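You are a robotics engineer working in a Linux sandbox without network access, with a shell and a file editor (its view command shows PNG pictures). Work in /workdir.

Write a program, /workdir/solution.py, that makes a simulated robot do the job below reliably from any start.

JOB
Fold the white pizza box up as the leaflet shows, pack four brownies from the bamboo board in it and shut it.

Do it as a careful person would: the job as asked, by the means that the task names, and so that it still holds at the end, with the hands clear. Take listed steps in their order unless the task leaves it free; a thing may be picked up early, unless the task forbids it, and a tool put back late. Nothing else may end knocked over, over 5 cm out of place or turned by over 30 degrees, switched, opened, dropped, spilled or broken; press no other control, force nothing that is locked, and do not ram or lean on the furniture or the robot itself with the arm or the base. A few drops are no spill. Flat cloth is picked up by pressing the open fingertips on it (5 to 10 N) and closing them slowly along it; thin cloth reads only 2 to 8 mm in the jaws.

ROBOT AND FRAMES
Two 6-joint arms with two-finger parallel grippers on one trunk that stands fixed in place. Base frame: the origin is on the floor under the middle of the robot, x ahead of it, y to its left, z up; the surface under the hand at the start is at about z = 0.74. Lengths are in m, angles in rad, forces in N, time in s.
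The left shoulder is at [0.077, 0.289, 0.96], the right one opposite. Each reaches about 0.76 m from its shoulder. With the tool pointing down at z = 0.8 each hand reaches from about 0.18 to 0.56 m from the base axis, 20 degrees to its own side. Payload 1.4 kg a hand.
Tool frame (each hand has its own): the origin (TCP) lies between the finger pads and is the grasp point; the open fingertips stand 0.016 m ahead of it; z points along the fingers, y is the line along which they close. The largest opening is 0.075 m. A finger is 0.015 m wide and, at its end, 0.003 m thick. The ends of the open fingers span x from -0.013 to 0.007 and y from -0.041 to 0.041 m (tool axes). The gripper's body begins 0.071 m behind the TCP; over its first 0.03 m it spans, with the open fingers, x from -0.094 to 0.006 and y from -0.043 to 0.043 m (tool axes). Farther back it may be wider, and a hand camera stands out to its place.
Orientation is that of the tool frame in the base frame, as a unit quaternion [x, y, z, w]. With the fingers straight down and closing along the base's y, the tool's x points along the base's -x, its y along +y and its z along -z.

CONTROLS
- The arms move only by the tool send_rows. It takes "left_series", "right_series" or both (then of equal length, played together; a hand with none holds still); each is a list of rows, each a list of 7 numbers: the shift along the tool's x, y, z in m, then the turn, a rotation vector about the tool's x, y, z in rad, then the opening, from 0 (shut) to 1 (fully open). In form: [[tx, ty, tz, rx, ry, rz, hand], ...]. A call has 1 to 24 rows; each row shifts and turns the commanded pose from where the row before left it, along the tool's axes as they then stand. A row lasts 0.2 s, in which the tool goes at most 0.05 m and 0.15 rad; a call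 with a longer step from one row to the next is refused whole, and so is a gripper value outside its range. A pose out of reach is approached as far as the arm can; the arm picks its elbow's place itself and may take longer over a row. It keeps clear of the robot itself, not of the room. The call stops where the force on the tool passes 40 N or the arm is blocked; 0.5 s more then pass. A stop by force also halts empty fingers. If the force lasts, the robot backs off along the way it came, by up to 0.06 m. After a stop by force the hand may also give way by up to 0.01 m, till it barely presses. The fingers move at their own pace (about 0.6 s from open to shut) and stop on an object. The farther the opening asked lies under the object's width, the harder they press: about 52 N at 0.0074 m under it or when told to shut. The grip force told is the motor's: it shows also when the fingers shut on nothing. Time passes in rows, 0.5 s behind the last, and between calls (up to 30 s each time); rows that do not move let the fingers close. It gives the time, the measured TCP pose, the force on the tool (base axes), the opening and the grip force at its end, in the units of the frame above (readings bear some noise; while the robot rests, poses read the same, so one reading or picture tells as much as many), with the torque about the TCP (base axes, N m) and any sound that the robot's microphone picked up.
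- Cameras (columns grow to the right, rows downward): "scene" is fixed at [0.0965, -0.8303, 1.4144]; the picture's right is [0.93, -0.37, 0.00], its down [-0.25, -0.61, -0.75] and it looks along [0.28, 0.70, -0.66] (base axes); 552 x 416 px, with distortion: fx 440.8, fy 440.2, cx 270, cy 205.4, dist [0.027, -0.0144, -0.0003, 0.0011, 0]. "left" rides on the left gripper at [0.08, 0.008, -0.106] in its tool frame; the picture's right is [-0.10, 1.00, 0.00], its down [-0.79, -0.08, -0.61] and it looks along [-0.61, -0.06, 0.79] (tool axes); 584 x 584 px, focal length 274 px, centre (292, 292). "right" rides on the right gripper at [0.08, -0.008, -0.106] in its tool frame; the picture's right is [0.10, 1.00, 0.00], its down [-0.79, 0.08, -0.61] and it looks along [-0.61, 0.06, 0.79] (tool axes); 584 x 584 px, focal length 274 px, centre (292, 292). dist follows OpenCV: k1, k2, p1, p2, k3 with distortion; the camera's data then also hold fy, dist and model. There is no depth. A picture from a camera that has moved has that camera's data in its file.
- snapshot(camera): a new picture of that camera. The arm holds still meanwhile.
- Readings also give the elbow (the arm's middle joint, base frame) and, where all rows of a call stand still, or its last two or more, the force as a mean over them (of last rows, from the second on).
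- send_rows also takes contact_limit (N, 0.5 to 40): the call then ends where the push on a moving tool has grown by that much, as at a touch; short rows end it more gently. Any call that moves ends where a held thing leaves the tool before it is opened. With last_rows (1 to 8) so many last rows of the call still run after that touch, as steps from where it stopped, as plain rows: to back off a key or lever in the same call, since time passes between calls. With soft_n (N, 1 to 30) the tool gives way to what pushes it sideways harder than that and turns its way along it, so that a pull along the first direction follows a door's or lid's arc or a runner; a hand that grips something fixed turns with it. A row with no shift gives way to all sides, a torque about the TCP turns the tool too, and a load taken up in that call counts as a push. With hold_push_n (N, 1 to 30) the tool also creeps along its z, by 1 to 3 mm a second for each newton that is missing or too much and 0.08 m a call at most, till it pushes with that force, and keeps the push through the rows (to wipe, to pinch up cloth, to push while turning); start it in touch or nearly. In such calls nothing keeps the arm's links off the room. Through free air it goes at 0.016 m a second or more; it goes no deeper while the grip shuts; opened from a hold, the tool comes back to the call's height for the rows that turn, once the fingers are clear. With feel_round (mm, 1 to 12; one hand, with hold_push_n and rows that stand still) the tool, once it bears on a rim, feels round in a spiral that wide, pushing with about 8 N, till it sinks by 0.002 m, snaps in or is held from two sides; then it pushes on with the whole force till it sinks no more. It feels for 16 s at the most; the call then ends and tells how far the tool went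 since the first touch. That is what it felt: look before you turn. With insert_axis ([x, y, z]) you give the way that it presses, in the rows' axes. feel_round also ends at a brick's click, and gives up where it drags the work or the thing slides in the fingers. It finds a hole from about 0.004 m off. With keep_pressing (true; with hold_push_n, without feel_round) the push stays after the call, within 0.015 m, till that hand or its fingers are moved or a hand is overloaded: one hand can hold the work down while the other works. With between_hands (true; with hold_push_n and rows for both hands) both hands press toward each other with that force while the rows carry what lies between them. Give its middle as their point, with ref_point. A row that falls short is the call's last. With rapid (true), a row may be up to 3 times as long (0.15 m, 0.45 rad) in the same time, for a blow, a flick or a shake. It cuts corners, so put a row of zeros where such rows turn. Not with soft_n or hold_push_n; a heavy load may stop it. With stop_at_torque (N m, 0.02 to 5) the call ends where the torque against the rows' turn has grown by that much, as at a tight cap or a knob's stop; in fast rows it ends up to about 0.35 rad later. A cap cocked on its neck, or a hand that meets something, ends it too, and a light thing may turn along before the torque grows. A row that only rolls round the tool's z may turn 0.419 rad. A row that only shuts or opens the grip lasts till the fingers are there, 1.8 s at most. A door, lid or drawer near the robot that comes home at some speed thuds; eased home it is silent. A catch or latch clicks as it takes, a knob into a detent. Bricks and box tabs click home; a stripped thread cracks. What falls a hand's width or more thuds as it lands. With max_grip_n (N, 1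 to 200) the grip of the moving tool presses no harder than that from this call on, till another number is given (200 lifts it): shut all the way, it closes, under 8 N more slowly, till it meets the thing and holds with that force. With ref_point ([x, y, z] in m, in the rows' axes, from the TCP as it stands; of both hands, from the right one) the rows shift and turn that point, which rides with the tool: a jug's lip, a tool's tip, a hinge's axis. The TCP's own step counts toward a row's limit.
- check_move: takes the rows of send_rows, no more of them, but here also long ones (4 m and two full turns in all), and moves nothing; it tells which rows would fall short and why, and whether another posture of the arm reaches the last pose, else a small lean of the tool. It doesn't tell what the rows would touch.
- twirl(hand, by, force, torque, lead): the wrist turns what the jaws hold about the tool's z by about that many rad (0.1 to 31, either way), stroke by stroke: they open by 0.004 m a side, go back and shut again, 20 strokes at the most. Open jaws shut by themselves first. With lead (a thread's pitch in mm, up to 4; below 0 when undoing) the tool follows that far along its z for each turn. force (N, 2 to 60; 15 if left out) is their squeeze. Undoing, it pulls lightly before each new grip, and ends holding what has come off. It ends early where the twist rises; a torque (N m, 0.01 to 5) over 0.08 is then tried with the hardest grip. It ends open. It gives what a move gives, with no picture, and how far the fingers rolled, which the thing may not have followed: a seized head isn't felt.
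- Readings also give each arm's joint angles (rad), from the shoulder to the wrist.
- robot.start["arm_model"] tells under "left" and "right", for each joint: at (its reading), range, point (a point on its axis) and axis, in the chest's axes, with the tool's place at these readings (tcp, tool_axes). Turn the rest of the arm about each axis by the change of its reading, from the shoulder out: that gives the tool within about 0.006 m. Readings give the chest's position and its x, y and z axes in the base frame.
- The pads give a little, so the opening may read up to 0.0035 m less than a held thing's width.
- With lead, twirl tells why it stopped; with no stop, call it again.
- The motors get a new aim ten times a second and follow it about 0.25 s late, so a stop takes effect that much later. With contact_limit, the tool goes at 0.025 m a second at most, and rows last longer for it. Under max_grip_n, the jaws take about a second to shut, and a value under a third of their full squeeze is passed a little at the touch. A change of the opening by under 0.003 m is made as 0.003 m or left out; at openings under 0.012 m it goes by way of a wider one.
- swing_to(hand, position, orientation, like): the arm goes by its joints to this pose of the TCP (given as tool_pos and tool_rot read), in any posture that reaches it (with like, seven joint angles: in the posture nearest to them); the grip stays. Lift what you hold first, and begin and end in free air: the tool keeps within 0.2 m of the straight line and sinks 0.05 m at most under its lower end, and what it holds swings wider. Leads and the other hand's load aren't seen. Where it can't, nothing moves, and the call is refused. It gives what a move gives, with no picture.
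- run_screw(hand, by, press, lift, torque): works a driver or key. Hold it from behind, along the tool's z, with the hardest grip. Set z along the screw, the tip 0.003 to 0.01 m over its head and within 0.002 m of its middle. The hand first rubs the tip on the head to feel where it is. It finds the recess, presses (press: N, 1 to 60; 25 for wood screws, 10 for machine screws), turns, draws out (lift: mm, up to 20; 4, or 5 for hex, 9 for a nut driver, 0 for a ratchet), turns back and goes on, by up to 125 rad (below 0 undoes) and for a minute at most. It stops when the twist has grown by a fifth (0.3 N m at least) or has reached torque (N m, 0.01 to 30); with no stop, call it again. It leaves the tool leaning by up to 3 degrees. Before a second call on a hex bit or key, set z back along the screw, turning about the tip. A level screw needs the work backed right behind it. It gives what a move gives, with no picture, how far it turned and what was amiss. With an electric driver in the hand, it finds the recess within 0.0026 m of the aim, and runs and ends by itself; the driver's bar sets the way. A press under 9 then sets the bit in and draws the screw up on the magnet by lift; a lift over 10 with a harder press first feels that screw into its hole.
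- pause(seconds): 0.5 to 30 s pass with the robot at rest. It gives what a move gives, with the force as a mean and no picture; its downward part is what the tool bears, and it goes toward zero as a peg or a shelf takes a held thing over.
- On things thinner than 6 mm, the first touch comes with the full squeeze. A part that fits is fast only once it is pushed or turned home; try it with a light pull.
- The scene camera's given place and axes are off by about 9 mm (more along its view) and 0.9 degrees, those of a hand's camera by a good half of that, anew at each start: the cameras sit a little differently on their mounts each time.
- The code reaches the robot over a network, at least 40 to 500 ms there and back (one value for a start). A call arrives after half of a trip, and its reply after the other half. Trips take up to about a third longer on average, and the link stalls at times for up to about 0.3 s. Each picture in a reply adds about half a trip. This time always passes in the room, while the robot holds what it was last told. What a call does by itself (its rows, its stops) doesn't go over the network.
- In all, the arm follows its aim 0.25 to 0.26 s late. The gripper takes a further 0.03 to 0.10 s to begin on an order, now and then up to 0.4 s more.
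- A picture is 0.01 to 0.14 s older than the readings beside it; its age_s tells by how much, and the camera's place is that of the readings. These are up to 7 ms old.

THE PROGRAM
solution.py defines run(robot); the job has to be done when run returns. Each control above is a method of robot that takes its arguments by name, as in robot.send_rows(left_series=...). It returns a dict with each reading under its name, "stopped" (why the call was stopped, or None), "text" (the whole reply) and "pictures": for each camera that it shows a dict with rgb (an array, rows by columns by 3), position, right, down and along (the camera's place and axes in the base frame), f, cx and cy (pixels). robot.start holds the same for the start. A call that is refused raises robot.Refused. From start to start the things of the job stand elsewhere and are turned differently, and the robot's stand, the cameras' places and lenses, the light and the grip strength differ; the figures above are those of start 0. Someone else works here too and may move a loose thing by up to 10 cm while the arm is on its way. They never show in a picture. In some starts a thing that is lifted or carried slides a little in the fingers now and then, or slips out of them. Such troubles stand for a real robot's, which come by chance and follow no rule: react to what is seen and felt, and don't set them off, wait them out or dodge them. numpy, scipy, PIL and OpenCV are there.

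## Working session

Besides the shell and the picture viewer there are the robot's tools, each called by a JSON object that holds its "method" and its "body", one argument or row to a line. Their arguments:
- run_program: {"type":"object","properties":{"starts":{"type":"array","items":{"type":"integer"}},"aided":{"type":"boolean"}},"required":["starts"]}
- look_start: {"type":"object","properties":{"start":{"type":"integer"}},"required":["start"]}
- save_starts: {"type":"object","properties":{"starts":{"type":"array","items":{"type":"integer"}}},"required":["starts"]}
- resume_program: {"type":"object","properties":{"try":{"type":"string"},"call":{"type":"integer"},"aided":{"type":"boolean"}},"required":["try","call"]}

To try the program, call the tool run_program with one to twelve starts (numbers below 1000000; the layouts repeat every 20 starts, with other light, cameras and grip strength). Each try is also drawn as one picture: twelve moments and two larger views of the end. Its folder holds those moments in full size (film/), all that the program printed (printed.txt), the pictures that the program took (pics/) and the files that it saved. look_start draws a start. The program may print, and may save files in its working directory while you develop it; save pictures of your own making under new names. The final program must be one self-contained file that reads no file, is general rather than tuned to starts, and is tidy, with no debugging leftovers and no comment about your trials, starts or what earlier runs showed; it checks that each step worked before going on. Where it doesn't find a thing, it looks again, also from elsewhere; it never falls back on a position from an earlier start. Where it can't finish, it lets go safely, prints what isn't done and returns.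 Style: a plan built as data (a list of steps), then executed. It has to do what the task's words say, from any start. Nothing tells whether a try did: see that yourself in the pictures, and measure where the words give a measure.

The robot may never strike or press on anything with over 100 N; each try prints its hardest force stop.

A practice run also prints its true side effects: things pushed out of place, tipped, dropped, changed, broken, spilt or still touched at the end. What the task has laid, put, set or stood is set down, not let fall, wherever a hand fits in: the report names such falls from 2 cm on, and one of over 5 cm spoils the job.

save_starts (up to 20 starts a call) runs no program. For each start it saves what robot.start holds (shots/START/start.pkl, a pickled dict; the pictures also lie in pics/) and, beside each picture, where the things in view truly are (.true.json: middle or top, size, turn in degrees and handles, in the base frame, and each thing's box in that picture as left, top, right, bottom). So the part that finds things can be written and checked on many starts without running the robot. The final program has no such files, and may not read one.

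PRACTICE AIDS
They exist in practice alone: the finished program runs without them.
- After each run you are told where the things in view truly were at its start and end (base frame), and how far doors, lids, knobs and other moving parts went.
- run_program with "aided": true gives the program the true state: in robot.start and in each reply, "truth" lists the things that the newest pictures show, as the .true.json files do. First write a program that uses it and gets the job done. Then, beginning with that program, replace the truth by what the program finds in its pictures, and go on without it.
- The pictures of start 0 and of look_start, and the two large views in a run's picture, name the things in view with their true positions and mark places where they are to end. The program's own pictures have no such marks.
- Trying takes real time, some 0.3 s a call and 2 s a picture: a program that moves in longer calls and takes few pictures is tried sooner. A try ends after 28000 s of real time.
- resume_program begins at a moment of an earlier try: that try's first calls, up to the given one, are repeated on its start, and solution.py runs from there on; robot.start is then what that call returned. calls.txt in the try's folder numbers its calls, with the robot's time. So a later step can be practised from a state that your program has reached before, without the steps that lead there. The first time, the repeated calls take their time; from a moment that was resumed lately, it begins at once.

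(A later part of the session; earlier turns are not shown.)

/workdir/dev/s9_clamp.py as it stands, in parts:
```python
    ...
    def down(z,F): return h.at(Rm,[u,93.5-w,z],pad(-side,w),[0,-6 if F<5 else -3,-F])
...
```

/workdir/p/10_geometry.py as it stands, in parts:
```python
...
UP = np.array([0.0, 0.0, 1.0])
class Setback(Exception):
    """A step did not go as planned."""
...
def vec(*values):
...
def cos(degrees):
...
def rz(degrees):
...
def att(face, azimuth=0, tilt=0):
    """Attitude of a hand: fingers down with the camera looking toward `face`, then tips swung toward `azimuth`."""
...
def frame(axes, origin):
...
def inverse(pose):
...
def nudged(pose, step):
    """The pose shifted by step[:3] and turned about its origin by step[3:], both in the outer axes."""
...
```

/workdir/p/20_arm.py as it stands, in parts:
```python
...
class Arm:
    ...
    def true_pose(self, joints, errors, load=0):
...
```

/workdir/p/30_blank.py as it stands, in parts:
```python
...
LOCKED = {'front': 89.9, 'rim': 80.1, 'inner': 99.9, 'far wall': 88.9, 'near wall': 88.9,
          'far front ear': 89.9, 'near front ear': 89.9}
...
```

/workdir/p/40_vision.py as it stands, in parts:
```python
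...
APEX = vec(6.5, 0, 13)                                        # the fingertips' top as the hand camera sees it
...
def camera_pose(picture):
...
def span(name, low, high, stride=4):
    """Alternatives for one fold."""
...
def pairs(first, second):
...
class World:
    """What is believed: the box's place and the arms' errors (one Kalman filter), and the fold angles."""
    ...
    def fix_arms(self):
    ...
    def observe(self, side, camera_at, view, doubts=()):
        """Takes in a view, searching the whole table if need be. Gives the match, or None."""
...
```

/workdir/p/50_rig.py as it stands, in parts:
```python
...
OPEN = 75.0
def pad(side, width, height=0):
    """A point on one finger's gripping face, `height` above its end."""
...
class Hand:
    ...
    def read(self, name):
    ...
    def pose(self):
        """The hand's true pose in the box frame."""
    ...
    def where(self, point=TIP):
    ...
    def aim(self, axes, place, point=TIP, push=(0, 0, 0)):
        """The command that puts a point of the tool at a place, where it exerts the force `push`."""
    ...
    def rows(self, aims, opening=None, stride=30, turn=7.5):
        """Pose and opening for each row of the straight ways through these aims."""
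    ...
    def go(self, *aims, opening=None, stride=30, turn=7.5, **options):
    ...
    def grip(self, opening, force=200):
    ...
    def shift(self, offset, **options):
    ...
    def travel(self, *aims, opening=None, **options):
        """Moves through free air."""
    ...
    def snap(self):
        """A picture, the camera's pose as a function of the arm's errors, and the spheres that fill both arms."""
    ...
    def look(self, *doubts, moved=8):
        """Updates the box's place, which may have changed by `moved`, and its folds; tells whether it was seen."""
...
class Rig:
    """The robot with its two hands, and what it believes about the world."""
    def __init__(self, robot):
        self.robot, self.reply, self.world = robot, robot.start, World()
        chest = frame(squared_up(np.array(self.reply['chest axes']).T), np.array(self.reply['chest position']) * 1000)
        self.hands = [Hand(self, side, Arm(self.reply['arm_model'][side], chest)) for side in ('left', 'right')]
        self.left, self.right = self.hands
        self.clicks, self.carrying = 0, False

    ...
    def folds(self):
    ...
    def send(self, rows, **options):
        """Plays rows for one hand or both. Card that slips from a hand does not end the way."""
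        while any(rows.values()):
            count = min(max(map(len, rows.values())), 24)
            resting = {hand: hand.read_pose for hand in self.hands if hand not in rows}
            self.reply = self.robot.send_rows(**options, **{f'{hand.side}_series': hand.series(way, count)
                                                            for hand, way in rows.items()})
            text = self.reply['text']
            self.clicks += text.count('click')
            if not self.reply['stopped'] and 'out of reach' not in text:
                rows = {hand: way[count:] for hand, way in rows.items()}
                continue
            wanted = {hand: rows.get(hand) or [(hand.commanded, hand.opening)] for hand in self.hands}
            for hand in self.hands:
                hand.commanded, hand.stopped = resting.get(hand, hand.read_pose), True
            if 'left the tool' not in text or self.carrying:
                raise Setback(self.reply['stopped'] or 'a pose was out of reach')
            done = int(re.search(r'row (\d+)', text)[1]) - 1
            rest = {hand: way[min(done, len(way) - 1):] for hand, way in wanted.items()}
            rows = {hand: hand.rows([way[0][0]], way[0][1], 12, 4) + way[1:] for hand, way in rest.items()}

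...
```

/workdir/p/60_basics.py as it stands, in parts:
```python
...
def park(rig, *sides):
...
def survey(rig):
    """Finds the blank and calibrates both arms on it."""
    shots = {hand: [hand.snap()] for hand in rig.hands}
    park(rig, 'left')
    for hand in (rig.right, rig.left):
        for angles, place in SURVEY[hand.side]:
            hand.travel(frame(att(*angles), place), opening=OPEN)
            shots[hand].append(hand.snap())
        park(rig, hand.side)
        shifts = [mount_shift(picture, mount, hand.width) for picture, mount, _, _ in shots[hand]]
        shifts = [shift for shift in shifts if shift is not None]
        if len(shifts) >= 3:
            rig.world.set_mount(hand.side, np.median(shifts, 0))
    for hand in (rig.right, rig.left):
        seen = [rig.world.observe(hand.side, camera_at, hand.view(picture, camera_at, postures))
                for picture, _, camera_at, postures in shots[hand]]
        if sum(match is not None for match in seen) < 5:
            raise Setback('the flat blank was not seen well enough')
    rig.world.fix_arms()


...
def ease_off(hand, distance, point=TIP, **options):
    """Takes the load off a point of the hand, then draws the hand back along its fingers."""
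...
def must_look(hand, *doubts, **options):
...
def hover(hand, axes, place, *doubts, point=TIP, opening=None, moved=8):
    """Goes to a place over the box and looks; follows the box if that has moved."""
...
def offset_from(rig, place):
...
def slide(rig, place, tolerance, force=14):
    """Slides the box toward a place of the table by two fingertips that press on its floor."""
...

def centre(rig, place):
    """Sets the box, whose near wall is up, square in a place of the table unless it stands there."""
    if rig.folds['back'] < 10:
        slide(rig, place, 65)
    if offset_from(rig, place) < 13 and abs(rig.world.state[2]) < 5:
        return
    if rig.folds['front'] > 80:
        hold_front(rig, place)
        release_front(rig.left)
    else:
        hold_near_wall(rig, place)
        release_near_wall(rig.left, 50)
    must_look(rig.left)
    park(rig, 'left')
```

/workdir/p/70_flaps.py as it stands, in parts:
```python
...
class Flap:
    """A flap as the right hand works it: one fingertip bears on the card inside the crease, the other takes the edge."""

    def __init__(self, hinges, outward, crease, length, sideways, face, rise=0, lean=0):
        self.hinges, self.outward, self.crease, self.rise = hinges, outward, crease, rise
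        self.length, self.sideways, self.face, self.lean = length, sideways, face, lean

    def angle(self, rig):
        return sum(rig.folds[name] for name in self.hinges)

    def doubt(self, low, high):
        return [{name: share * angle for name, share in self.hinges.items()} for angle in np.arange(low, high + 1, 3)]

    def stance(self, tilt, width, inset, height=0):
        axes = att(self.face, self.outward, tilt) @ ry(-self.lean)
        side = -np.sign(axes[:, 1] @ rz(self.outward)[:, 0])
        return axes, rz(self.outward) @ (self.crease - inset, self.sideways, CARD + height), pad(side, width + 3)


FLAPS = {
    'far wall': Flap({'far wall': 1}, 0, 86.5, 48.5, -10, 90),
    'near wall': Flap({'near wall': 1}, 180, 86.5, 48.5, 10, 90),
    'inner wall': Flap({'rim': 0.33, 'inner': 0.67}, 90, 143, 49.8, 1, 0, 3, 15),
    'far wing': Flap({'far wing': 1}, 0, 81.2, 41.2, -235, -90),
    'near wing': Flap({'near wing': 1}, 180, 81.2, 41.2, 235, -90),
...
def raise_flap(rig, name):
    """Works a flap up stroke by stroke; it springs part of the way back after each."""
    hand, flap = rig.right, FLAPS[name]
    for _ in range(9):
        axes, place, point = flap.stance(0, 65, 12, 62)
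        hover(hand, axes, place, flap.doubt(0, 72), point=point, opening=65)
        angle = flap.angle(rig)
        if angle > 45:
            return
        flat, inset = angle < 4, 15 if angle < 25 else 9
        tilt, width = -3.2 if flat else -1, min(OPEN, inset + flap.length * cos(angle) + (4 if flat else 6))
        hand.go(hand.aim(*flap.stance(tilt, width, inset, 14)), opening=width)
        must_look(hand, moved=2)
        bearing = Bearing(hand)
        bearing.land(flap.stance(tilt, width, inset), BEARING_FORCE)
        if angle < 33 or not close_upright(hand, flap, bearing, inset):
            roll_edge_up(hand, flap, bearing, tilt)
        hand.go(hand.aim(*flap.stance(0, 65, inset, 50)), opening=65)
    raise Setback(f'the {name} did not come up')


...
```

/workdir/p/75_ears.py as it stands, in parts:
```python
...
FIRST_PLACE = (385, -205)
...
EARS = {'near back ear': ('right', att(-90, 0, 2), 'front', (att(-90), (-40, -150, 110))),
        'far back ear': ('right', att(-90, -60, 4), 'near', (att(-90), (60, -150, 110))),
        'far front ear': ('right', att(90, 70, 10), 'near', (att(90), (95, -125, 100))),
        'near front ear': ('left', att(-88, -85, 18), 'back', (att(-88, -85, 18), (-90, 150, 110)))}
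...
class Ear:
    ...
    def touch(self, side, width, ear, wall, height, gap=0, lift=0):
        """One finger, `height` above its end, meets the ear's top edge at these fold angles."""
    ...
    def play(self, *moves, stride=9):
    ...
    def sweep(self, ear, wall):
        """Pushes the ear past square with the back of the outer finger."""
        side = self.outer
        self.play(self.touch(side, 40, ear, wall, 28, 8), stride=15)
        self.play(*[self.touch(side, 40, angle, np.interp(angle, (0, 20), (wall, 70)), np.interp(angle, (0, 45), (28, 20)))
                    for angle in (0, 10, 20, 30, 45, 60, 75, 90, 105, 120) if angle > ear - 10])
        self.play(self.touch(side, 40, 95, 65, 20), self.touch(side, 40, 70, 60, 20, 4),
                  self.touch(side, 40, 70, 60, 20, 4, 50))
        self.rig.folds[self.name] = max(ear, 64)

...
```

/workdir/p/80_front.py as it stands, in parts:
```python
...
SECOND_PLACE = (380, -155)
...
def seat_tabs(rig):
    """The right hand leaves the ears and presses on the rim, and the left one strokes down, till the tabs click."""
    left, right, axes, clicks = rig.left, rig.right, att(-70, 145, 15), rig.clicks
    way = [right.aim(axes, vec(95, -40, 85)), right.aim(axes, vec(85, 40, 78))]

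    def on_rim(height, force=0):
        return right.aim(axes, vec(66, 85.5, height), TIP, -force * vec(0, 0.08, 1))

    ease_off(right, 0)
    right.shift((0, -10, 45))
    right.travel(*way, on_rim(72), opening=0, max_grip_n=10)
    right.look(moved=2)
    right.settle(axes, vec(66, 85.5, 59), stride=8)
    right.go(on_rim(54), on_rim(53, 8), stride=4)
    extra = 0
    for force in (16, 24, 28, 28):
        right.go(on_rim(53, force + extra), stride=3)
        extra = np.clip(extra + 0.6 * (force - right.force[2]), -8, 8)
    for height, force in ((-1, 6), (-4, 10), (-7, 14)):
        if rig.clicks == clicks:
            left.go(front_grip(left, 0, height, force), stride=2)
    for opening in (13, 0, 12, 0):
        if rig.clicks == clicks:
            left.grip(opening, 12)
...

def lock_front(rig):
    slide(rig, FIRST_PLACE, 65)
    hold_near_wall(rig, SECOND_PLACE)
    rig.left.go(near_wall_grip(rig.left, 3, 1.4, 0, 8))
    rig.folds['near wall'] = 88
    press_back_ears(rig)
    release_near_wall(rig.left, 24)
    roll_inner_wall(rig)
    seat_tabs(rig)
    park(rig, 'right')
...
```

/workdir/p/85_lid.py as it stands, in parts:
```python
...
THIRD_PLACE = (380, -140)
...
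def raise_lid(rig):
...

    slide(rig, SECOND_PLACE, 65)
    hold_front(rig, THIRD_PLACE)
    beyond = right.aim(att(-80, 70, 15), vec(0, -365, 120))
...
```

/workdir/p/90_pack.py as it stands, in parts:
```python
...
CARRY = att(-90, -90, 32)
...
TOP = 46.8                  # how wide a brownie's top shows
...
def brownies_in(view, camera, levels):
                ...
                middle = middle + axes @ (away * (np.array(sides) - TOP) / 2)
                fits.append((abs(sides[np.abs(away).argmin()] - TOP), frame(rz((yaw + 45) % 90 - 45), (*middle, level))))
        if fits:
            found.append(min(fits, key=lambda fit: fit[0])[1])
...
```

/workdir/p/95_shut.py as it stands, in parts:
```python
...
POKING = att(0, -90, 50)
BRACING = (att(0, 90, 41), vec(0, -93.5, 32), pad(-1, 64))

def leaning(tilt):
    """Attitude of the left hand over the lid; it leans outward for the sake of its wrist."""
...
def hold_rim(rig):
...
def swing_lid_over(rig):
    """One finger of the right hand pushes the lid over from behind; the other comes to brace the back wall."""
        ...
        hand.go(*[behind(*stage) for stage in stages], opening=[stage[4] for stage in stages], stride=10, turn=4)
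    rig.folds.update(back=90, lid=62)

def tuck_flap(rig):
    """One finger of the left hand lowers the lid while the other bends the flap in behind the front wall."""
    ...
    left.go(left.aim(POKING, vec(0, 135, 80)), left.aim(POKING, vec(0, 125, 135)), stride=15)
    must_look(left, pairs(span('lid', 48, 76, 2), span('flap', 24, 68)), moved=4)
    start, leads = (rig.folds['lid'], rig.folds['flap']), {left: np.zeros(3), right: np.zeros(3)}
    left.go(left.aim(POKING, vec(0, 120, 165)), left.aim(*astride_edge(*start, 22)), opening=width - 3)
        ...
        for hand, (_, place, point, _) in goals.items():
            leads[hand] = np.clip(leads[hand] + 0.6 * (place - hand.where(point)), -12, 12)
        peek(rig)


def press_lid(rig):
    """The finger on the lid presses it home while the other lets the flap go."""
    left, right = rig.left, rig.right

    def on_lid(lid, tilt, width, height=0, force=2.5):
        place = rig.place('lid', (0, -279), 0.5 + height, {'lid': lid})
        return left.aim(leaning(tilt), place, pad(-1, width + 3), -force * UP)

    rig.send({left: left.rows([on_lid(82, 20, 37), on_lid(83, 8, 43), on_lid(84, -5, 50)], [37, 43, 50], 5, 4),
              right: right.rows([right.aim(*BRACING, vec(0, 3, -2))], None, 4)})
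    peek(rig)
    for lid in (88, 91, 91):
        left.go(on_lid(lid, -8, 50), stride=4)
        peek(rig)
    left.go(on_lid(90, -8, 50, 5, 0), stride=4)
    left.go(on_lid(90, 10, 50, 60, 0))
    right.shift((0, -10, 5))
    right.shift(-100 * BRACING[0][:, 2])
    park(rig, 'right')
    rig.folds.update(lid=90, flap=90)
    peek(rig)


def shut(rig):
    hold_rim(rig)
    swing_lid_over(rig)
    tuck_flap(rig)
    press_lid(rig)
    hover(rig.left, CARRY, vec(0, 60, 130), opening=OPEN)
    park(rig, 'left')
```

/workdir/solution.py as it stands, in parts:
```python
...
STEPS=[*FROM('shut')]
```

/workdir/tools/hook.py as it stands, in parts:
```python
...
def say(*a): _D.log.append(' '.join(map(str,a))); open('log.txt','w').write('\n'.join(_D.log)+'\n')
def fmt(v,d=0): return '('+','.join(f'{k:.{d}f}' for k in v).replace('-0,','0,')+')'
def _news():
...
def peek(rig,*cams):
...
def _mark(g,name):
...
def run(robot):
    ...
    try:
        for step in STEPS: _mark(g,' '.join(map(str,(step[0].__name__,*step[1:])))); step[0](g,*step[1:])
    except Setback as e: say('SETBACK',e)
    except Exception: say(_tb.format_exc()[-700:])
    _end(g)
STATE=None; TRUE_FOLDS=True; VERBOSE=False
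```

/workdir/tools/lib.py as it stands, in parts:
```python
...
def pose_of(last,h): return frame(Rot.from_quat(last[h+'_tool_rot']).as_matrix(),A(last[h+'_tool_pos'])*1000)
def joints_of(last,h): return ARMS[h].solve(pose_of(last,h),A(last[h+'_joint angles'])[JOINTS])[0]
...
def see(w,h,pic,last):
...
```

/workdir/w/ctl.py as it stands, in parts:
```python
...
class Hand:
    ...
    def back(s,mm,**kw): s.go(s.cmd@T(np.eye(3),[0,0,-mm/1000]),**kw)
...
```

```bash
cd /workdir; python3 - <<'E'
def sub(f,a,b):
    s=open(f).read(); assert a in s,(f,a); open(f,'w').write(s.replace(a,b))
sub('p/70_flaps.py','''    hand, flap = rig.right, FLAPS[name]
    for _ in range(9):''','''    hand, flap = rig.right, FLAPS[name]
    for stroke in range(11):''')
sub('p/70_flaps.py','''        tilt, width = -3.2 if flat else -1, min(OPEN, inset + flap.length * cos(angle) + (4 if flat else 6))
''','''        tilt = -3.5 - stroke % 3 if flat else -1
        width = min(OPEN, inset + flap.length * cos(angle) + (4 if flat else 6))
''')
sub('p/60_basics.py','''    shots = {hand: [hand.snap()] for hand in rig.hands}
''','''    rig.world = World()
    shots = {hand: [hand.snap()] for hand in rig.hands}
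''')
sub('p/80_front.py',"left, right, axes, clicks = rig.left, rig.right, att(-70, 145, 15), rig.clicks","left, right, axes = rig.left, rig.right, att(-70, 145, 15)")
s=open('p/80_front.py').read().replace("if rig.clicks == clicks:\n            left","if not rig.clicked:\n            left").replace("if rig.clicks == clicks:\n        raise","if not rig.clicked:\n        raise")
s=s.replace('''def lock_front(rig):
    slide(rig, FIRST_PLACE, 65)
''','''def lock_front(rig):
    """Rolls the front wall over the ears. Only seated tabs keep its inner wall hanging straight down."""
    if rig.folds['front'] > 84 and rig.folds['rim'] + rig.folds['inner'] > 172:
        rig.folds.update(LOCKED)
        return
    slide(rig, FIRST_PLACE, 65)
    rig.clicked = False
''')
open('p/80_front.py','w').write(s)
sub('p/50_rig.py',"self.clicks, self.carrying = 0, False","self.clicked = self.carrying = False")
sub('p/50_rig.py',"self.clicks += text.count('click')","self.clicked |= 'click' in text")
sub('p/85_lid.py','''    slide(rig, SECOND_PLACE, 65)
    hold_front''','''    if rig.folds['back'] > 20:
        return
    slide(rig, SECOND_PLACE, 65)
    hold_front''')
s=open('p/95_shut.py').read()
s=s.replace("""            leads[hand] = np.clip(leads[hand] + 0.6 * (place - hand.where(point)), -12, 12)
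        peek(rig)
""","""            leads[hand] = np.clip(leads[hand] + (0, 0.6, 0.6) * (place - hand.where(point)), -10, 10)
        peek(rig)
""")
a=s.index('def press_lid')
s=s[:a]+'''def press_lid(rig):
    """The finger on the lid presses it home while the other lets the flap go."""
    left, right, lead = rig.left, rig.right, 0

    def spot(lid):
        return rig.place('lid', (0, -279), 0.5, {'lid': lid})

    def on_lid(lid, tilt, width, height=0, force=2.5):
        return left.aim(leaning(tilt), spot(lid) + height * UP, pad(-1, width + 3), -force * UP)

    rig.send({left: left.rows([on_lid(82, 20, 37), on_lid(83, 8, 43), on_lid(84, -5, 50)], [37, 43, 50], 5, 4),
              right: right.rows([right.aim(*BRACING, vec(0, 3, -2))], None, 4)})
    peek(rig)
    for lid in (88, 90.5, 90.5, 90.5):
        left.go(on_lid(lid, -8, 50, lead), stride=4)
        lead = np.clip(lead + 0.7 * (spot(lid) - left.where(pad(-1, 53)))[2], -12, 3)
        peek(rig)
    left.go(on_lid(90, -8, 50, 5, 0), stride=4)
    left.go(on_lid(90, 10, 50, 60, 0))
    right.shift((0, -10, 5))
    right.shift(-100 * BRACING[0][:, 2])
    park(rig, 'right')
    rig.folds.update(lid=90, flap=90)


def lid_is_shut(rig):
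    hover(rig.left, CARRY, vec(0, 105, 135), *LID_DOUBTS, opening=OPEN)
    return rig.folds['back'] > 82 and rig.folds['back'] + rig.folds['lid'] > 175 and rig.folds['flap'] > 60


def shut(rig):
    if not lid_is_shut(rig):
        centre(rig, THIRD_PLACE, 25)
        hold_rim(rig)
        swing_lid_over(rig)
        tuck_flap(rig)
        press_lid(rig)
        if not lid_is_shut(rig):
            raise Setback('the lid has not stayed shut')
    park(rig, 'left', 'right')
'''
s=s.replace("BRACING = (","LID_DOUBTS = [pairs(span('back', 2, 90), span('lid', 2, 90)), span('flap', 10, 90)]\nBRACING = (")
s=s.replace('''    rig.folds.update(back=90, lid=62)''','''    rig.folds.update(back=90, lid=59)''')
s=s.replace('''    must_look(left, pairs(span('lid', 48, 76, 2), span('flap', 24, 68)), moved=4)
''','''    must_look(left, pairs(span('lid', 40, 76, 2), span('flap', 24, 68)), moved=4)
    if rig.folds['back'] + rig.folds['lid'] < 135:
        raise Setback('the lid did not come over')
''')
open('p/95_shut.py','w').write(s)
sub('p/60_basics.py','def centre(rig, place):','def centre(rig, place, tolerance=13):')
sub('p/60_basics.py','if offset_from(rig, place) < 13 and abs(rig.world.state[2]) < 5:','if offset_from(rig, place) < tolerance and abs(rig.world.state[2]) < 0.4 * tolerance:')
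open('p/99_plan.py','w').write('''# ---------------------------------------------------------------- the plan

PLAN = [
    ('find the blank', survey),
    ('raise the near side wall', raise_wall, 'near wall'),
    ('raise the far side wall', raise_wall, 'far wall'),
    *[(f'fold the {ear} in', fold_ear, ear) for ear in EARS],
    ('crease the rim', curl_inner_wall),
    ('raise the front wall', raise_front),
    ('roll the inner wall over the ears and seat its tabs', lock_front),
    ('fold the far wing in', crease_wing, 'far wing'),
    ('fold the near wing in', crease_wing, 'near wing'),
    ('fold the flap in', crease_flap),
    ('raise the back wall and the lid', raise_lid),
    *[(f'pack brownie {count}', pack, count) for count in (1, 2, 3, 4)],
    ('shut the lid', shut),
]
ATTEMPTS = 4
# Hands, attitudes and base-frame places from which the box is searched after a setback.
OVERVIEWS = [('left', CARRY, (380, -60, 900)), ('right', att(0, 0, 20), (400, -200, 920)),
             ('left', att(0, 0, 20), (420, -60, 920))]


def let_go(rig):
    """Sets down what is carried, frees both hands and parks them."""
    with suppress(Setback, rig.robot.Refused):
        if rig.carrying and rig.left.read('grip_force') > 1:
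            rig.left.shift((5 - rig.left.where()[2]) * UP, stride=8, contact_limit=8)
    rig.carrying = False
    for hand in rig.hands:
        with suppress(Setback, rig.robot.Refused):
            if hand.where()[2] < 140:
                ease_off(hand, 0)
                hand.grip(min(hand.width + 12, OPEN))
                hand.shift(40 * UP - 50 * hand.pose[:3, 2], stride=15)
        with suppress(Setback, rig.robot.Refused):
            hand.stopped = True
            park(rig, hand.side)


def take_stock(rig):
    """Finds the box anew, with the folds that may have sprung back."""
    doubts = []
    if rig.folds['front'] == LOCKED['front']:
        doubts = LID_DOUBTS
    elif rig.folds['inner'] > 30:
        doubts = [span('far wall', 48, 88), span('near wall', 48, 88),
                  pairs(span('front', 0, 90, 5), FLAPS['inner wall'].doubt(30, 180)[::2])]
    for side, axes, place in OVERVIEWS:
        hand = getattr(rig, side)
        with suppress(Setback, rig.robot.Refused):
            hand.travel(frame(axes, place), opening=OPEN, max_grip_n=200)
            seen = hand.look(*doubts, moved=20)
            park(rig, side)
            if seen:
                return


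def carry_out(rig, purpose, step, *details):
    """Does one step of the plan, starting it afresh after a setback; tells whether it is done."""
    for attempt in range(ATTEMPTS):
        try:
            if attempt:
                take_stock(rig)
            step(rig, *details)
            return True
        except (Setback, rig.robot.Refused) as trouble:
            print(f'Could not {purpose}: {trouble}.')
            let_go(rig)
    return False


def run(robot):
    rig = Rig(robot)
    for number, step in enumerate(PLAN):
        if not carry_out(rig, *step):
            print('Not done:', '; '.join(purpose for purpose, *_ in PLAN[number:]))
            return
    print('The box is folded, packed and shut.')
''')
# hook
s=open('tools/hook.py').read()
s=s.replace("""        for step in STEPS: _mark(g,' '.join(map(str,(step[0].__name__,*step[1:])))); step[0](g,*step[1:])
""","""        for step in STEPS:
            _mark(g,' '.join(map(str,(step[0].__name__,*step[1:]))))
            if not carry_out(g,step[0].__name__,*step): break
""").replace("TRUE_FOLDS=True","TRUE_FOLDS=False").replace("def fmt(","print=lambda *a:say('PRINT',*a)\ndef fmt(")
open('tools/hook.py','w').write(s)
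E
tail -c 200 p/95_shut.py | cat -A | tail -4; head -c 100 p/99_plan.py; for f in p/*.py; do tail -c 3 $f | xxd | tail -1; done; awk 'length>120{print FILENAME": "FNR}' p/*.py
```

```text
        press_lid(rig)$
        if not lid_is_shut(rig):$
            raise Setback('the lid has not stayed shut')$
    park(rig, 'left', 'right')$
# ---------------------------------------------------------------- the plan

PLAN = [
    ('find thep/70_flaps.py: 4
p/75_ears.py: 53
p/90_pack.py: 36bash: xxd: command not found
bash: xxd: command not found
bash: xxd: command not found
bash: xxd: command not found
bash: xxd: command not found
bash: xxd: command not found
bash: xxd: command not found
bash: xxd: command not found
bash: xxd: command not found
bash: xxd: command not found
bash: xxd: command not found
bash: xxd: command not found
bash: xxd: command not found
```

```bash
cd /workdir; sed -i "s/^LID_DOUBTS = .*/LID_DOUBTS = [pairs(span('back', 0, 92), span('lid', 0, 92)), span('flap', 0, 92)]/" p/95_shut.py; python3 - <<'E'
def sub(f,a,b):
    s=open(f).read(); assert a in s,(f,a); open(f,'w').write(s.replace(a,b))
sub('p/70_flaps.py','"""A flap as the right hand works it: one fingertip bears on the card inside the crease, the other takes the edge."""','"""A flap as the right hand works it: one fingertip bears inside the crease, the other takes the edge."""')
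sub('p/75_ears.py','''        self.play(*[self.touch(side, 40, angle, np.interp(angle, (0, 20), (wall, 70)), np.interp(angle, (0, 45), (28, 20)))
''','''        self.play(*[self.touch(side, 40, angle, np.interp(angle, (0, 20), (wall, 70)),
                               np.interp(angle, (0, 45), (28, 20)))
''')
sub('p/90_pack.py','''                fits.append((abs(sides[np.abs(away).argmin()] - TOP), frame(rz((yaw + 45) % 90 - 45), (*middle, level))))
''','''                misfit = abs(sides[np.abs(away).argmin()] - TOP)
                fits.append((misfit, frame(rz((yaw + 45) % 90 - 45), (*middle, level))))
''')
E
cat > tmp/t10.py <<'E'
exec(open('tools/lib.py').read())
import base64
run='068_start4'; S=shots(run); s=S[-1]
for belief in ({},dict(back=49,lid=40,flap=54),dict(back=28,lid=0,flap=54)):
    w=World(); w.state=s['state'].copy(); w.fix_arms(); w.covariance[:3,:3]=s['cov']; w.folds={**s['folds'],**belief}
    h=s['cam']; q=joints_of(s['last'],h); M=inverse(pose_of(s['last'],h))@camera_pose(s['pic'])
    cam=lambda e:ARMS[h].true_pose(q,e)@nudged(frame(np.eye(3),APEX),e[11:])@frame(np.eye(3),-APEX)@M
    view=see(w,h,s['pic'],s['last'])[0]; t=time.time(); m=w.observe(h,cam,view,LID_DOUBTS)
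    print(time.time()-t,m and (m.found,m.sought),{k:round(w.folds[k],1) for k in ('back','lid','flap')})
E
python3 tmp/t10.py; ./b "*ALL"
```

```text
11.324835538864136 (np.float64(129.84828583630724), np.float64(161.63502072003212)) {'back': np.float64(89.5), 'lid': np.float64(91.1), 'flap': np.float64(66.5)}
11.201608180999756 (np.float64(129.84828583630724), np.float64(161.63502072003212)) {'back': np.float64(89.5), 'lid': np.float64(91.1), 'flap': np.float64(66.5)}
11.178561210632324 (np.float64(129.84828583630724), np.float64(161.63502072003212)) {'back': np.float64(89.5), 'lid': np.float64(91.1), 'flap': np.float64(66.5)}
```

```bash
cd /workdir; sed -i "s/ and rig.folds\['flap'\] > 60/ and rig.folds['flap'] > 35/" p/95_shut.py; ./b "*ALL"
```

```text
(no output)
```

{"method": "run_program", "body": {
  "starts": [21,29,37,45,52,58],
  "aided": true
}}

```text
start 21: the program ran to its end; ended at 1927 s after 884 calls; force stops 0; side effects: none; picture: runs/069_start21/film.png
truly, at the start (base frame, m): white pizza box middle [0.383, -0.185, 0.741], turned -172.0 degrees; brownie middle [0.425, 0.077, 0.762], turned -86.0 degrees; white pizza box inside top [0.383, -0.187, 0.743], turned -172.0 degrees; brownie middle [0.338, 0.162, 0.762], turned -84.0 degrees; brownie middle [0.423, 0.163, 0.762], turned -93.0 degrees; brownie middle [0.339, 0.077, 0.762], turned -91.0 degrees; bamboo board middle [0.381, 0.12, 0.746], turned -88.0 degrees; white pizza box inner wall middle [0.359, -0.017, 0.741], turned to 0.0 degrees (shut 90.0, open 0.0); white pizza box right front ear middle [0.257, -0.085, 0.741], turned to -0.0 degrees (shut 90.0, open 0.0); white pizza box right side middle [0.274, -0.201, 0.741], turned to 0.0 degrees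 (shut 90.0, open 0.0); white pizza box front wall middle [0.367, -0.071, 0.741], turned to -0.0 degrees (shut 90.0, open 0.0); white pizza box wall top middle [0.363, -0.043, 0.741], turned to -0.0 degrees (shut 90.0, open 0.0); white pizza box left front ear middle [0.476, -0.053, 0.741], turned to -0.0 degrees (shut 90.0, open 0.0); white pizza box right back ear middle [0.29, -0.315, 0.741], turned to 0.0 degrees (shut 90.0, open 0.0); white pizza box left side middle [0.493, -0.169, 0.741], turned to 0.0 degrees (shut 90.0, open 0.0); white pizza box back wall middle [0.4, -0.3, 0.741], turned to -0.0 degrees (shut 90.0, open 0.0)
truly, at the end (base frame, m): bamboo board middle [0.381, 0.12, 0.746], turned -88.0 degrees; white pizza box right back ear middle [0.327, -0.227, 0.766], turned to 91.7 degrees (shut 90.0, open 0.0); white pizza box back wall middle [0.387, -0.231, 0.766], turned to 88.8 degrees (shut 90.0, open 0.0); white pizza box wall top middle [0.382, -0.05, 0.79], turned to 75.3 degrees (shut 90.0, open 0.0); white pizza box lid middle [0.385, -0.145, 0.788], turned to 91.9 degrees (shut 90.0, open 0.0); white pizza box right lid wing middle [0.302, -0.144, 0.77], turned to 87.7 degrees (shut 90.0, open 0.0); white pizza box front wall middle [0.382, -0.047, 0.766], turned to 89.6 degrees (shut 90.0, open 0.0); white pizza box right side middle [0.298, -0.141, 0.766], turned to 89.2 degrees (shut 90.0, open 0.0); white pizza box inner wall middle [0.382, -0.054, 0.768], turned to 103.6 degrees (shut 90.0, open 0.0); white pizza box left side middle [0.471, -0.136, 0.766], turned to 89.2 degrees (shut 90.0, open 0.0)
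truly, parts that move: white pizza box inner wall turns from 90 (shut) to 0 (open) degrees: 0 at the start, -0.1 to 135.2 on the way, 103.6 at the end; white pizza box right front ear turns from 90 (shut) to 0 (open) degrees: -0 at the start, -0 to 172 on the way, 89.8 at the end; white pizza box right side turns from 90 (shut) to 0 (open) degrees: 0 at the start, 0 to 104.5 on the way, 89.2 at the end; white pizza box front wall turns from 90 (shut) to 0 (open) degrees: -0 at the start, -1.4 to 106.4 on the way, 89.6 at the end; white pizza box wall top turns from 90 (shut) to 0 (open) degrees: -0 at the start, -0 to 80.7 on the way, 75.3 at the end; white pizza box left front ear turns from 90 (shut) to 0 (open) degrees: -0 at the start, -0 to 172 on the way, 89.8 at the end; white pizza box right back ear turns from 90 (shut) to 0 (open) degrees: 0 at the start, 0 to 172 on the way, 91.7 at the end; white pizza box left side turns from 90 (shut) to 0 (open) degrees: 0 at the start, 0 to 104.9 on the way, 89.2 at the end

start 29: the program ran to its end; ended at 1693 s after 968 calls; force stops 0; side effects: none; picture: runs/069_start29/film.png
truly, at the start (base frame, m): white pizza box middle [0.396, -0.202, 0.741], turned 165.0 degrees; brownie middle [0.428, 0.172, 0.762], turned -95.0 degrees; white pizza box inside top [0.395, -0.204, 0.743], turned 165.0 degrees; brownie middle [0.343, 0.173, 0.762], turned -86.0 degrees; brownie middle [0.341, 0.088, 0.762], turned -93.0 degrees; brownie middle [0.427, 0.086, 0.762], turned -88.0 degrees; bamboo board middle [0.385, 0.13, 0.746], turned -90.0 degrees; white pizza box right side middle [0.289, -0.174, 0.741], turned to 0.0 degrees (shut 90.0, open 0.0); white pizza box front wall middle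 [0.425, -0.09, 0.741], turned to -0.0 degrees (shut 90.0, open 0.0); white pizza box right front ear middle [0.319, -0.06, 0.741], turned to -0.0 degrees (shut 90.0, open 0.0); white pizza box wall top middle [0.432, -0.064, 0.741], turned to -0.0 degrees (shut 90.0, open 0.0); white pizza box back wall middle [0.366, -0.314, 0.741], turned to -0.0 degrees (shut 90.0, open 0.0); white pizza box right back ear middle [0.259, -0.285, 0.741], turned to 0.0 degrees (shut 90.0, open 0.0); white pizza box left side middle [0.503, -0.231, 0.741], turned to 0.0 degrees (shut 90.0, open 0.0); white pizza box inner wall middle [0.439, -0.038, 0.741], turned to 0.0 degrees (shut 90.0, open 0.0); white pizza box left front ear middle [0.533, -0.117, 0.741], turned to -0.0 degrees (shut 90.0, open 0.0)
truly, at the end (base frame, m): white pizza box middle [0.374, -0.122, 0.741], turned -179.0 degrees; bamboo board middle [0.385, 0.13, 0.746], turned -90.0 degrees; white pizza box right back ear middle [0.317, -0.211, 0.766], turned to 91.2 degrees (shut 90.0, open 0.0); white pizza box back wall middle [0.376, -0.214, 0.766], turned to 88.4 degrees (shut 90.0, open 0.0); white pizza box wall top middle [0.372, -0.033, 0.79], turned to 76.3 degrees (shut 90.0, open 0.0); white pizza box front wall middle [0.372, -0.03, 0.766], turned to 89.6 degrees (shut 90.0, open 0.0); white pizza box inner wall middle [0.372, -0.037, 0.767], turned to 102.6 degrees (shut 90.0, open 0.0); white pizza box lid middle [0.374, -0.128, 0.788], turned to 92.7 degrees (shut 90.0, open 0.0); white pizza box right lid wing middle [0.292, -0.127, 0.769], turned to 87.7 degrees (shut 90.0, open 0.0); white pizza box right side middle [0.288, -0.124, 0.766], turned to 89.3 degrees (shut 90.0, open 0.0); white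 pizza box left lid wing middle [0.457, -0.123, 0.769], turned to 87.7 degrees (shut 90.0, open 0.0); white pizza box left side middle [0.461, -0.12, 0.766], turned to 89.3 degrees (shut 90.0, open 0.0)
truly, parts that move: white pizza box right side turns from 90 (shut) to 0 (open) degrees: 0 at the start, 0 to 104.2 on the way, 89.3 at the end; white pizza box front wall turns from 90 (shut) to 0 (open) degrees: -0 at the start, -0.2 to 108.9 on the way, 89.6 at the end; white pizza box right front ear turns from 90 (shut) to 0 (open) degrees: -0 at the start, -0 to 172 on the way, 89.9 at the end; white pizza box wall top turns from 90 (shut) to 0 (open) degrees: -0 at the start, -0 to 80.2 on the way, 76.3 at the end; white pizza box back wall turns from 90 (shut) to 0 (open) degrees: -0 at the start, -0.3 to 90.7 on the way, 88.4 at the end; white pizza box right back ear turns from 90 (shut) to 0 (open) degrees: 0 at the start, 0 to 172 on the way, 91.2 at the end; white pizza box left side turns from 90 (shut) to 0 (open) degrees: 0 at the start, 0 to 104.3 on the way, 89.3 at the end; white pizza box inner wall turns from 90 (shut) to 0 (open) degrees: 0 at the start, -0.1 to 127.3 on the way, 102.6 at the end

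start 37: the program ran to its end; ended at 1745 s after 907 calls; force stops 1, the hardest at 47 N; side effects: brownie broken; picture: runs/069_start37/film.png
truly, at the start (base frame, m): white pizza box middle [0.387, -0.186, 0.741], turned 160.0 degrees; brownie middle [0.338, 0.172, 0.762], turned -84.0 degrees; white pizza box inside top [0.387, -0.188, 0.743], turned 160.0 degrees; brownie middle [0.425, 0.089, 0.762], turned -86.0 degrees; brownie middle [0.423, 0.174, 0.762], turned -93.0 degrees; brownie middle [0.339, 0.087, 0.762], turned -91.0 degrees; white pizza box right side middle [0.283, -0.148, 0.741], turned to 0.0 degrees (shut 90.0, open 0.0); white pizza box right front ear middle [0.323, -0.038, 0.741], turned to -0.0 degrees (shut 90.0, open 0.0); white pizza box front wall middle [0.427, -0.077, 0.741], turned to -0.0 degrees (shut 90.0, open 0.0); white pizza box right back ear middle [0.244, -0.257, 0.741], turned to 0.0 degrees (shut 90.0, open 0.0); white pizza box wall top middle [0.436, -0.051, 0.741], turned to -0.0 degrees (shut 90.0, open 0.0); white pizza box back wall middle [0.348, -0.295, 0.741], turned to -0.0 degrees (shut 90.0, open 0.0); white pizza box inner wall middle [0.445, -0.026, 0.741], turned to 0.0 degrees (shut 90.0, open 0.0); bamboo board middle [0.381, 0.131, 0.746], turned -88.0 degrees; white pizza box left side middle [0.492, -0.224, 0.741], turned to 0.0 degrees (shut 90.0, open 0.0); white pizza box left front ear middle [0.531, -0.113, 0.741], turned to -0.0 degrees (shut 90.0, open 0.0)
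truly, at the end (base frame, m): white pizza box middle [0.395, -0.037, 0.748], turned -159.0 degrees; brownie middle [0.432, -0.057, 0.758], turned -68.0 degrees; white pizza box inside top [0.396, -0.039, 0.75], turned -159.0 degrees; brownie middle [0.375, -0.077, 0.757], turned -68.0 degrees; brownie middle [0.409, 0.001, 0.762], turned -66.0 degrees; brownie middle [0.348, -0.021, 0.761], turned -66.0 degrees; white pizza box wall top middle [0.364, 0.042, 0.802], turned to 73.5 degrees (shut 90.0, open 0.0); bamboo board middle [0.376, 0.143, 0.746], turned -85.0 degrees; white pizza box front wall middle [0.362, 0.047, 0.777], turned to 89.7 degrees (shut 90.0, open 0.0); white pizza box inner wall middle [0.365, 0.04, 0.779], turned to 105.3 degrees (shut 90.0, open 0.0); white pizza box right lid wing middle [0.345, -0.146, 0.86], turned to 82.8 degrees (shut 90.0, open 0.0); white pizza box lid flap middle [0.419, -0.108, 0.965], turned to 9.6 degrees (shut 90.0, open 0.0); white pizza box lid middle [0.43, -0.134, 0.863], turned to 55.1 degrees (shut 90.0, open 0.0); white pizza box right side middle [0.314, -0.07, 0.771], turned to 88.3 degrees (shut 90.0, open 0.0); white pizza box right back ear middle [0.371, -0.143, 0.767], turned to 90.2 degrees (shut 90.0, open 0.0); white pizza box left side middle [0.477, -0.008, 0.774], turned to 88.4 degrees (shut 90.0, open 0.0)
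truly, parts that move: white pizza box right side turns from 90 (shut) to 0 (open) degrees: 0 at the start, 0 to 110 on the way, 88.3 at the end; white pizza box right front ear turns from 90 (shut) to 0 (open) degrees: -0 at the start, -0 to 172 on the way, 89.8 at the end; white pizza box front wall turns from 90 (shut) to 0 (open) degrees: -0 at the start, -0.1 to 107.4 on the way, 89.7 at the end; white pizza box right back ear turns from 90 (shut) to 0 (open) degrees: 0 at the start, 0 to 172 on the way, 90.2 at the end; white pizza box wall top turns from 90 (shut) to 0 (open) degrees: -0 at the start, -0 to 80.5 on the way, 73.5 at the end; white pizza box back wall turns from 90 (shut) to 0 (open) degrees: -0 at the start, -0.6 to 91.1 on the way, 52 at the end; white pizza box inner wall turns from 90 (shut) to 0 (open) degrees: 0 at the start, 0 to 147.3 on the way, 105.3 at the end; white pizza box left side turns from 90 (shut) to 0 (open) degrees: 0 at the start, 0 to 113.8 on the way, 88.4 at the end

start 45: the program ran to its end; ended at 1560 s after 798 calls; force stops 0; side effects: none; picture: runs/069_start45/film.png
truly, at the start (base frame, m): white pizza box middle [0.389, -0.178, 0.741], turned 172.0 degrees; brownie middle [0.432, 0.178, 0.762], turned -91.0 degrees; white pizza box inside top [0.389, -0.179, 0.743], turned 172.0 degrees; brownie middle [0.437, 0.092, 0.762], turned -84.0 degrees; brownie middle [0.351, 0.088, 0.762], turned -89.0 degrees; brownie middle [0.348, 0.173, 0.762], turned -82.0 degrees; white pizza box right front ear middle [0.295, -0.047, 0.741], turned to -0.0 degrees (shut 90.0, open 0.0); white pizza box right side middle [0.279, -0.163, 0.741], turned to 0.0 degrees (shut 90.0, open 0.0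); white pizza box front wall middle [0.404, -0.063, 0.741], turned to -0.0 degrees (shut 90.0, open 0.0); white pizza box wall top middle [0.408, -0.036, 0.741], turned to -0.0 degrees (shut 90.0, open 0.0); white pizza box inner wall middle [0.411, -0.009, 0.741], turned to 0.0 degrees (shut 90.0, open 0.0); bamboo board middle [0.392, 0.133, 0.746], turned -86.0 degrees; white pizza box left front ear middle [0.514, -0.076, 0.741], turned to -0.0 degrees (shut 90.0, open 0.0); white pizza box right back ear middle [0.264, -0.277, 0.741], turned to 0.0 degrees (shut 90.0, open 0.0); white pizza box left side middle [0.499, -0.192, 0.741], turned to 0.0 degrees (shut 90.0, open 0.0); white pizza box back wall middle [0.374, -0.292, 0.741], turned to -0.0 degrees (shut 90.0, open 0.0)
truly, at the end (base frame, m): white pizza box middle [0.385, -0.142, 0.741], turned 179.0 degrees; brownie middle [0.414, -0.16, 0.753], turned -91.0 degrees; white pizza box inside top [0.385, -0.143, 0.743], turned 179.0 degrees; brownie middle [0.43, 0.097, 0.762], turned -85.0 degrees; brownie middle [0.348, 0.173, 0.762], turned -82.0 degrees; brownie middle [0.433, 0.178, 0.762], turned -91.0 degrees; white pizza box right lid wing middle [0.301, -0.345, 0.823], turned to 90.2 degrees (shut 90.0, open 0.0); white pizza box lid flap middle [0.382, -0.431, 0.865], turned to 54.4 degrees (shut 90.0, open 0.0); white pizza box lid middle [0.383, -0.352, 0.805], turned to -0.5 degrees (shut 90.0, open 0.0); white pizza box left lid wing middle [0.466, -0.347, 0.823], turned to 87.2 degrees (shut 90.0, open 0.0); bamboo board middle [0.393, 0.133, 0.746], turned -86.0 degrees; white pizza box right back ear middle [0.324, -0.229, 0.766], turned to 90.5 degrees (shut 90.0, open 0.0); white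 pizza box back wall middle [0.384, -0.255, 0.753], turned to 28.5 degrees (shut 90.0, open 0.0); white pizza box left back ear middle [0.444, -0.231, 0.766], turned to 90.1 degrees (shut 90.0, open 0.0); white pizza box wall top middle [0.386, -0.053, 0.79], turned to 75.8 degrees (shut 90.0, open 0.0); white pizza box right side middle [0.298, -0.141, 0.766], turned to 88.6 degrees (shut 90.0, open 0.0)
truly, parts that move: white pizza box right front ear turns from 90 (shut) to 0 (open) degrees: -0 at the start, -0 to 172 on the way, 89.6 at the end; white pizza box right side turns from 90 (shut) to 0 (open) degrees: 0 at the start, 0 to 103.4 on the way, 88.6 at the end; white pizza box front wall turns from 90 (shut) to 0 (open) degrees: -0 at the start, -0.1 to 104.6 on the way, 89.6 at the end; white pizza box wall top turns from 90 (shut) to 0 (open) degrees: -0 at the start, -0.8 to 80.2 on the way, 75.8 at the end; white pizza box inner wall turns from 90 (shut) to 0 (open) degrees: 0 at the start, 0 to 141.2 on the way, 103.1 at the end; white pizza box left front ear turns from 90 (shut) to 0 (open) degrees: -0 at the start, -0 to 172 on the way, 89.6 at the end; white pizza box right back ear turns from 90 (shut) to 0 (open) degrees: 0 at the start, 0 to 172 on the way, 90.5 at the end; white pizza box left side turns from 90 (shut) to 0 (open) degrees: 0 at the start, 0 to 104.8 on the way, 88.6 at the end

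start 52: the program ran to its end; ended at 1938 s after 985 calls; force stops 1, the hardest at 40 N; side effects: none; picture: runs/069_start52/film.png
truly, at the start (base frame, m): white pizza box middle [0.403, -0.195, 0.741], turned -173.0 degrees; brownie middle [0.321, 0.094, 0.762], turned -97.0 degrees; white pizza box inside top [0.403, -0.196, 0.743], turned -173.0 degrees; brownie middle [0.414, 0.171, 0.762], turned -99.0 degrees; brownie middle [0.407, 0.086, 0.762], turned -92.0 degrees; brownie middle [0.33, 0.179, 0.762], turned -90.0 degrees; white pizza box right front ear middle [0.278, -0.092, 0.741], turned to -0.0 degrees (shut 90.0, open 0.0); white pizza box front wall middle [0.388, -0.08, 0.741], turned to -0.0 degrees (shut 90.0, open 0.0); white pizza box wall top middle [0.385, -0.053, 0.741], turned to -0.0 degrees (shut 90.0, open 0.0); white pizza box right side middle [0.293, -0.209, 0.741], turned to 0.0 degrees (shut 90.0, open 0.0); white pizza box inner wall middle [0.381, -0.026, 0.741], turned to 0.0 degrees (shut 90.0, open 0.0); bamboo board middle [0.368, 0.133, 0.746], turned -94.0 degrees; white pizza box left front ear middle [0.497, -0.064, 0.741], turned to -0.0 degrees (shut 90.0, open 0.0); white pizza box left side middle [0.512, -0.181, 0.741], turned to 0.0 degrees (shut 90.0, open 0.0); white pizza box right back ear middle [0.308, -0.323, 0.741], turned to 0.0 degrees (shut 90.0, open 0.0); white pizza box back wall middle [0.417, -0.309, 0.741], turned to -0.0 degrees (shut 90.0, open 0.0)
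truly, at the end (base frame, m): white pizza box middle [0.384, -0.105, 0.741], turned -179.0 degrees; brownie middle [0.413, -0.131, 0.753], turned -89.0 degrees; white pizza box inside top [0.384, -0.107, 0.743], turned -179.0 degrees; brownie middle [0.349, -0.128, 0.753], turned -89.0 degrees; brownie middle [0.412, -0.072, 0.753], turned -90.0 degrees; brownie middle [0.345, -0.069, 0.753], turned -89.0 degrees; white pizza box right lid wing middle [0.301, -0.184, 0.861], turned to 83.2 degrees (shut 90.0, open 0.0); white pizza box lid middle [0.385, -0.202, 0.863], turned to 53.4 degrees (shut 90.0, open 0.0); bamboo board middle [0.368, 0.133, 0.746], turned -94.0 degrees; white pizza box lid flap middle [0.385, -0.158, 0.948], turned to 66.8 degrees (shut 90.0, open 0.0); white pizza box wall top middle [0.382, -0.017, 0.79], turned to 75.1 degrees (shut 90.0, open 0.0); white pizza box right back ear middle [0.325, -0.194, 0.766], turned to 91.2 degrees (shut 90.0, open 0.0); white pizza box right front ear middle [0.325, -0.018, 0.766], turned to 89.9 degrees (shut 90.0, open 0.0); white pizza box left lid wing middle [0.469, -0.182, 0.861], turned to 83.1 degrees (shut 90.0, open 0.0); white pizza box back wall middle [0.386, -0.211, 0.761], turned to 52.7 degrees (shut 90.0, open 0.0); white pizza box front wall middle [0.382, -0.014, 0.766], turned to 89.6 degrees (shut 90.0, open 0.0)
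truly, parts that move: white pizza box right front ear turns from 90 (shut) to 0 (open) degrees: -0 at the start, -0 to 172 on the way, 89.9 at the end; white pizza box front wall turns from 90 (shut) to 0 (open) degrees: -0 at the start, -0.2 to 106.1 on the way, 89.6 at the end; white pizza box wall top turns from 90 (shut) to 0 (open) degrees: -0 at the start, -0 to 81.7 on the way, 75.1 at the end; white pizza box right side turns from 90 (shut) to 0 (open) degrees: 0 at the start, 0 to 102.7 on the way, 88.4 at the end; white pizza box inner wall turns from 90 (shut) to 0 (open) degrees: 0 at the start, 0 to 138.2 on the way, 103.8 at the end; white pizza box left front ear turns from 90 (shut) to 0 (open) degrees: -0 at the start, -2.2 to 172 on the way, 90.8 at the end; white pizza box left side turns from 90 (shut) to 0 (open) degrees: 0 at the start, 0 to 104 on the way, 88.4 at the end; white pizza box right back ear turns from 90 (shut) to 0 (open) degrees: 0 at the start, 0 to 172 on the way, 91.2 at the end

start 58: the program ran to its end; ended at 1036 s after 478 calls; force stops 0; side effects: none; picture: runs/069_start58/film.png
truly, at the start (base frame, m): white pizza box middle [0.387, -0.205, 0.741], turned 176.0 degrees; brownie middle [0.336, 0.072, 0.762], turned -98.0 degrees; white pizza box inside top [0.387, -0.207, 0.743], turned 176.0 degrees; brownie middle [0.429, 0.149, 0.762], turned -100.0 degrees; brownie middle [0.345, 0.157, 0.762], turned -91.0 degrees; brownie middle [0.422, 0.063, 0.762], turned -93.0 degrees; white pizza box right side middle [0.277, -0.197, 0.741], turned to 0.0 degrees (shut 90.0, open 0.0); white pizza box front wall middle [0.396, -0.09, 0.741], turned to -0.0 degrees (shut 90.0, open 0.0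); white pizza box right front ear middle [0.286, -0.08, 0.741], turned to -0.0 degrees (shut 90.0, open 0.0); white pizza box wall top middle [0.398, -0.062, 0.741], turned to -0.0 degrees (shut 90.0, open 0.0); white pizza box left side middle [0.498, -0.213, 0.741], turned to 0.0 degrees (shut 90.0, open 0.0); white pizza box back wall middle [0.379, -0.321, 0.741], turned to -0.0 degrees (shut 90.0, open 0.0); white pizza box inner wall middle [0.4, -0.035, 0.741], turned to 0.0 degrees (shut 90.0, open 0.0); bamboo board middle [0.383, 0.111, 0.746], turned -95.0 degrees; white pizza box right back ear middle [0.269, -0.312, 0.741], turned to 0.0 degrees (shut 90.0, open 0.0); white pizza box left front ear middle [0.506, -0.096, 0.741], turned to -0.0 degrees (shut 90.0, open 0.0)
truly, at the end (base frame, m): white pizza box middle [0.417, -0.166, 0.741], turned 171.0 degrees; brownie middle [0.336, 0.072, 0.762], turned -98.0 degrees; white pizza box inside top [0.417, -0.168, 0.743], turned 171.0 degrees; brownie middle [0.429, 0.149, 0.762], turned -100.0 degrees; brownie middle [0.345, 0.157, 0.762], turned -91.0 degrees; brownie middle [0.422, 0.063, 0.762], turned -93.0 degrees; bamboo board middle [0.383, 0.111, 0.746], turned -95.0 degrees; white pizza box right lid wing middle [0.282, -0.377, 0.742], turned to 0.3 degrees (shut 90.0, open 0.0); white pizza box right back ear middle [0.298, -0.233, 0.771], turned to 97.7 degrees (shut 90.0, open 0.0); white pizza box lid middle [0.382, -0.39, 0.742], turned to -0.0 degrees (shut 90.0, open 0.0); white pizza box back wall middle [0.399, -0.281, 0.742], turned to 0.0 degrees (shut 90.0, open 0.0); white pizza box lid flap middle [0.366, -0.495, 0.742], turned to 0.0 degrees (shut 90.0, open 0.0); white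 pizza box right front ear middle [0.326, -0.053, 0.772], turned to 69.6 degrees (shut 90.0, open 0.0); white pizza box left lid wing middle [0.481, -0.408, 0.742], turned to 0.2 degrees (shut 90.0, open 0.0); white pizza box left back ear middle [0.505, -0.27, 0.773], turned to 89.2 degrees (shut 90.0, open 0.0); white pizza box right side middle [0.308, -0.149, 0.745], turned to 7.5 degrees (shut 90.0, open 0.0)
truly, parts that move: white pizza box right side turns from 90 (shut) to 0 (open) degrees: 0 at the start, 0 to 122 on the way, 7.5 at the end; white pizza box front wall turns from 90 (shut) to 0 (open) degrees: -0 at the start, -0.1 to 142.8 on the way, 91.1 at the end; white pizza box right front ear turns from 90 (shut) to 0 (open) degrees: -0 at the start, -0 to 172 on the way, 69.6 at the end; white pizza box wall top turns from 90 (shut) to 0 (open) degrees: -0 at the start, -0 to 13.9 on the way, 2.9 at the end; white pizza box left side turns from 90 (shut) to 0 (open) degrees: 0 at the start, 0 to 104.3 on the way, 13.9 at the end; white pizza box back wall turns from 90 (shut) to 0 (open) degrees: -0 at the start, -0.2 to 0.4 on the way, 0 at the end; white pizza box inner wall turns from 90 (shut) to 0 (open) degrees: 0 at the start, -0.1 to 151.9 on the way, 80.1 at the end; white pizza box right back ear turns from 90 (shut) to 0 (open) degrees: 0 at the start, 0 to 172 on the way, 97.7 at the end
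```

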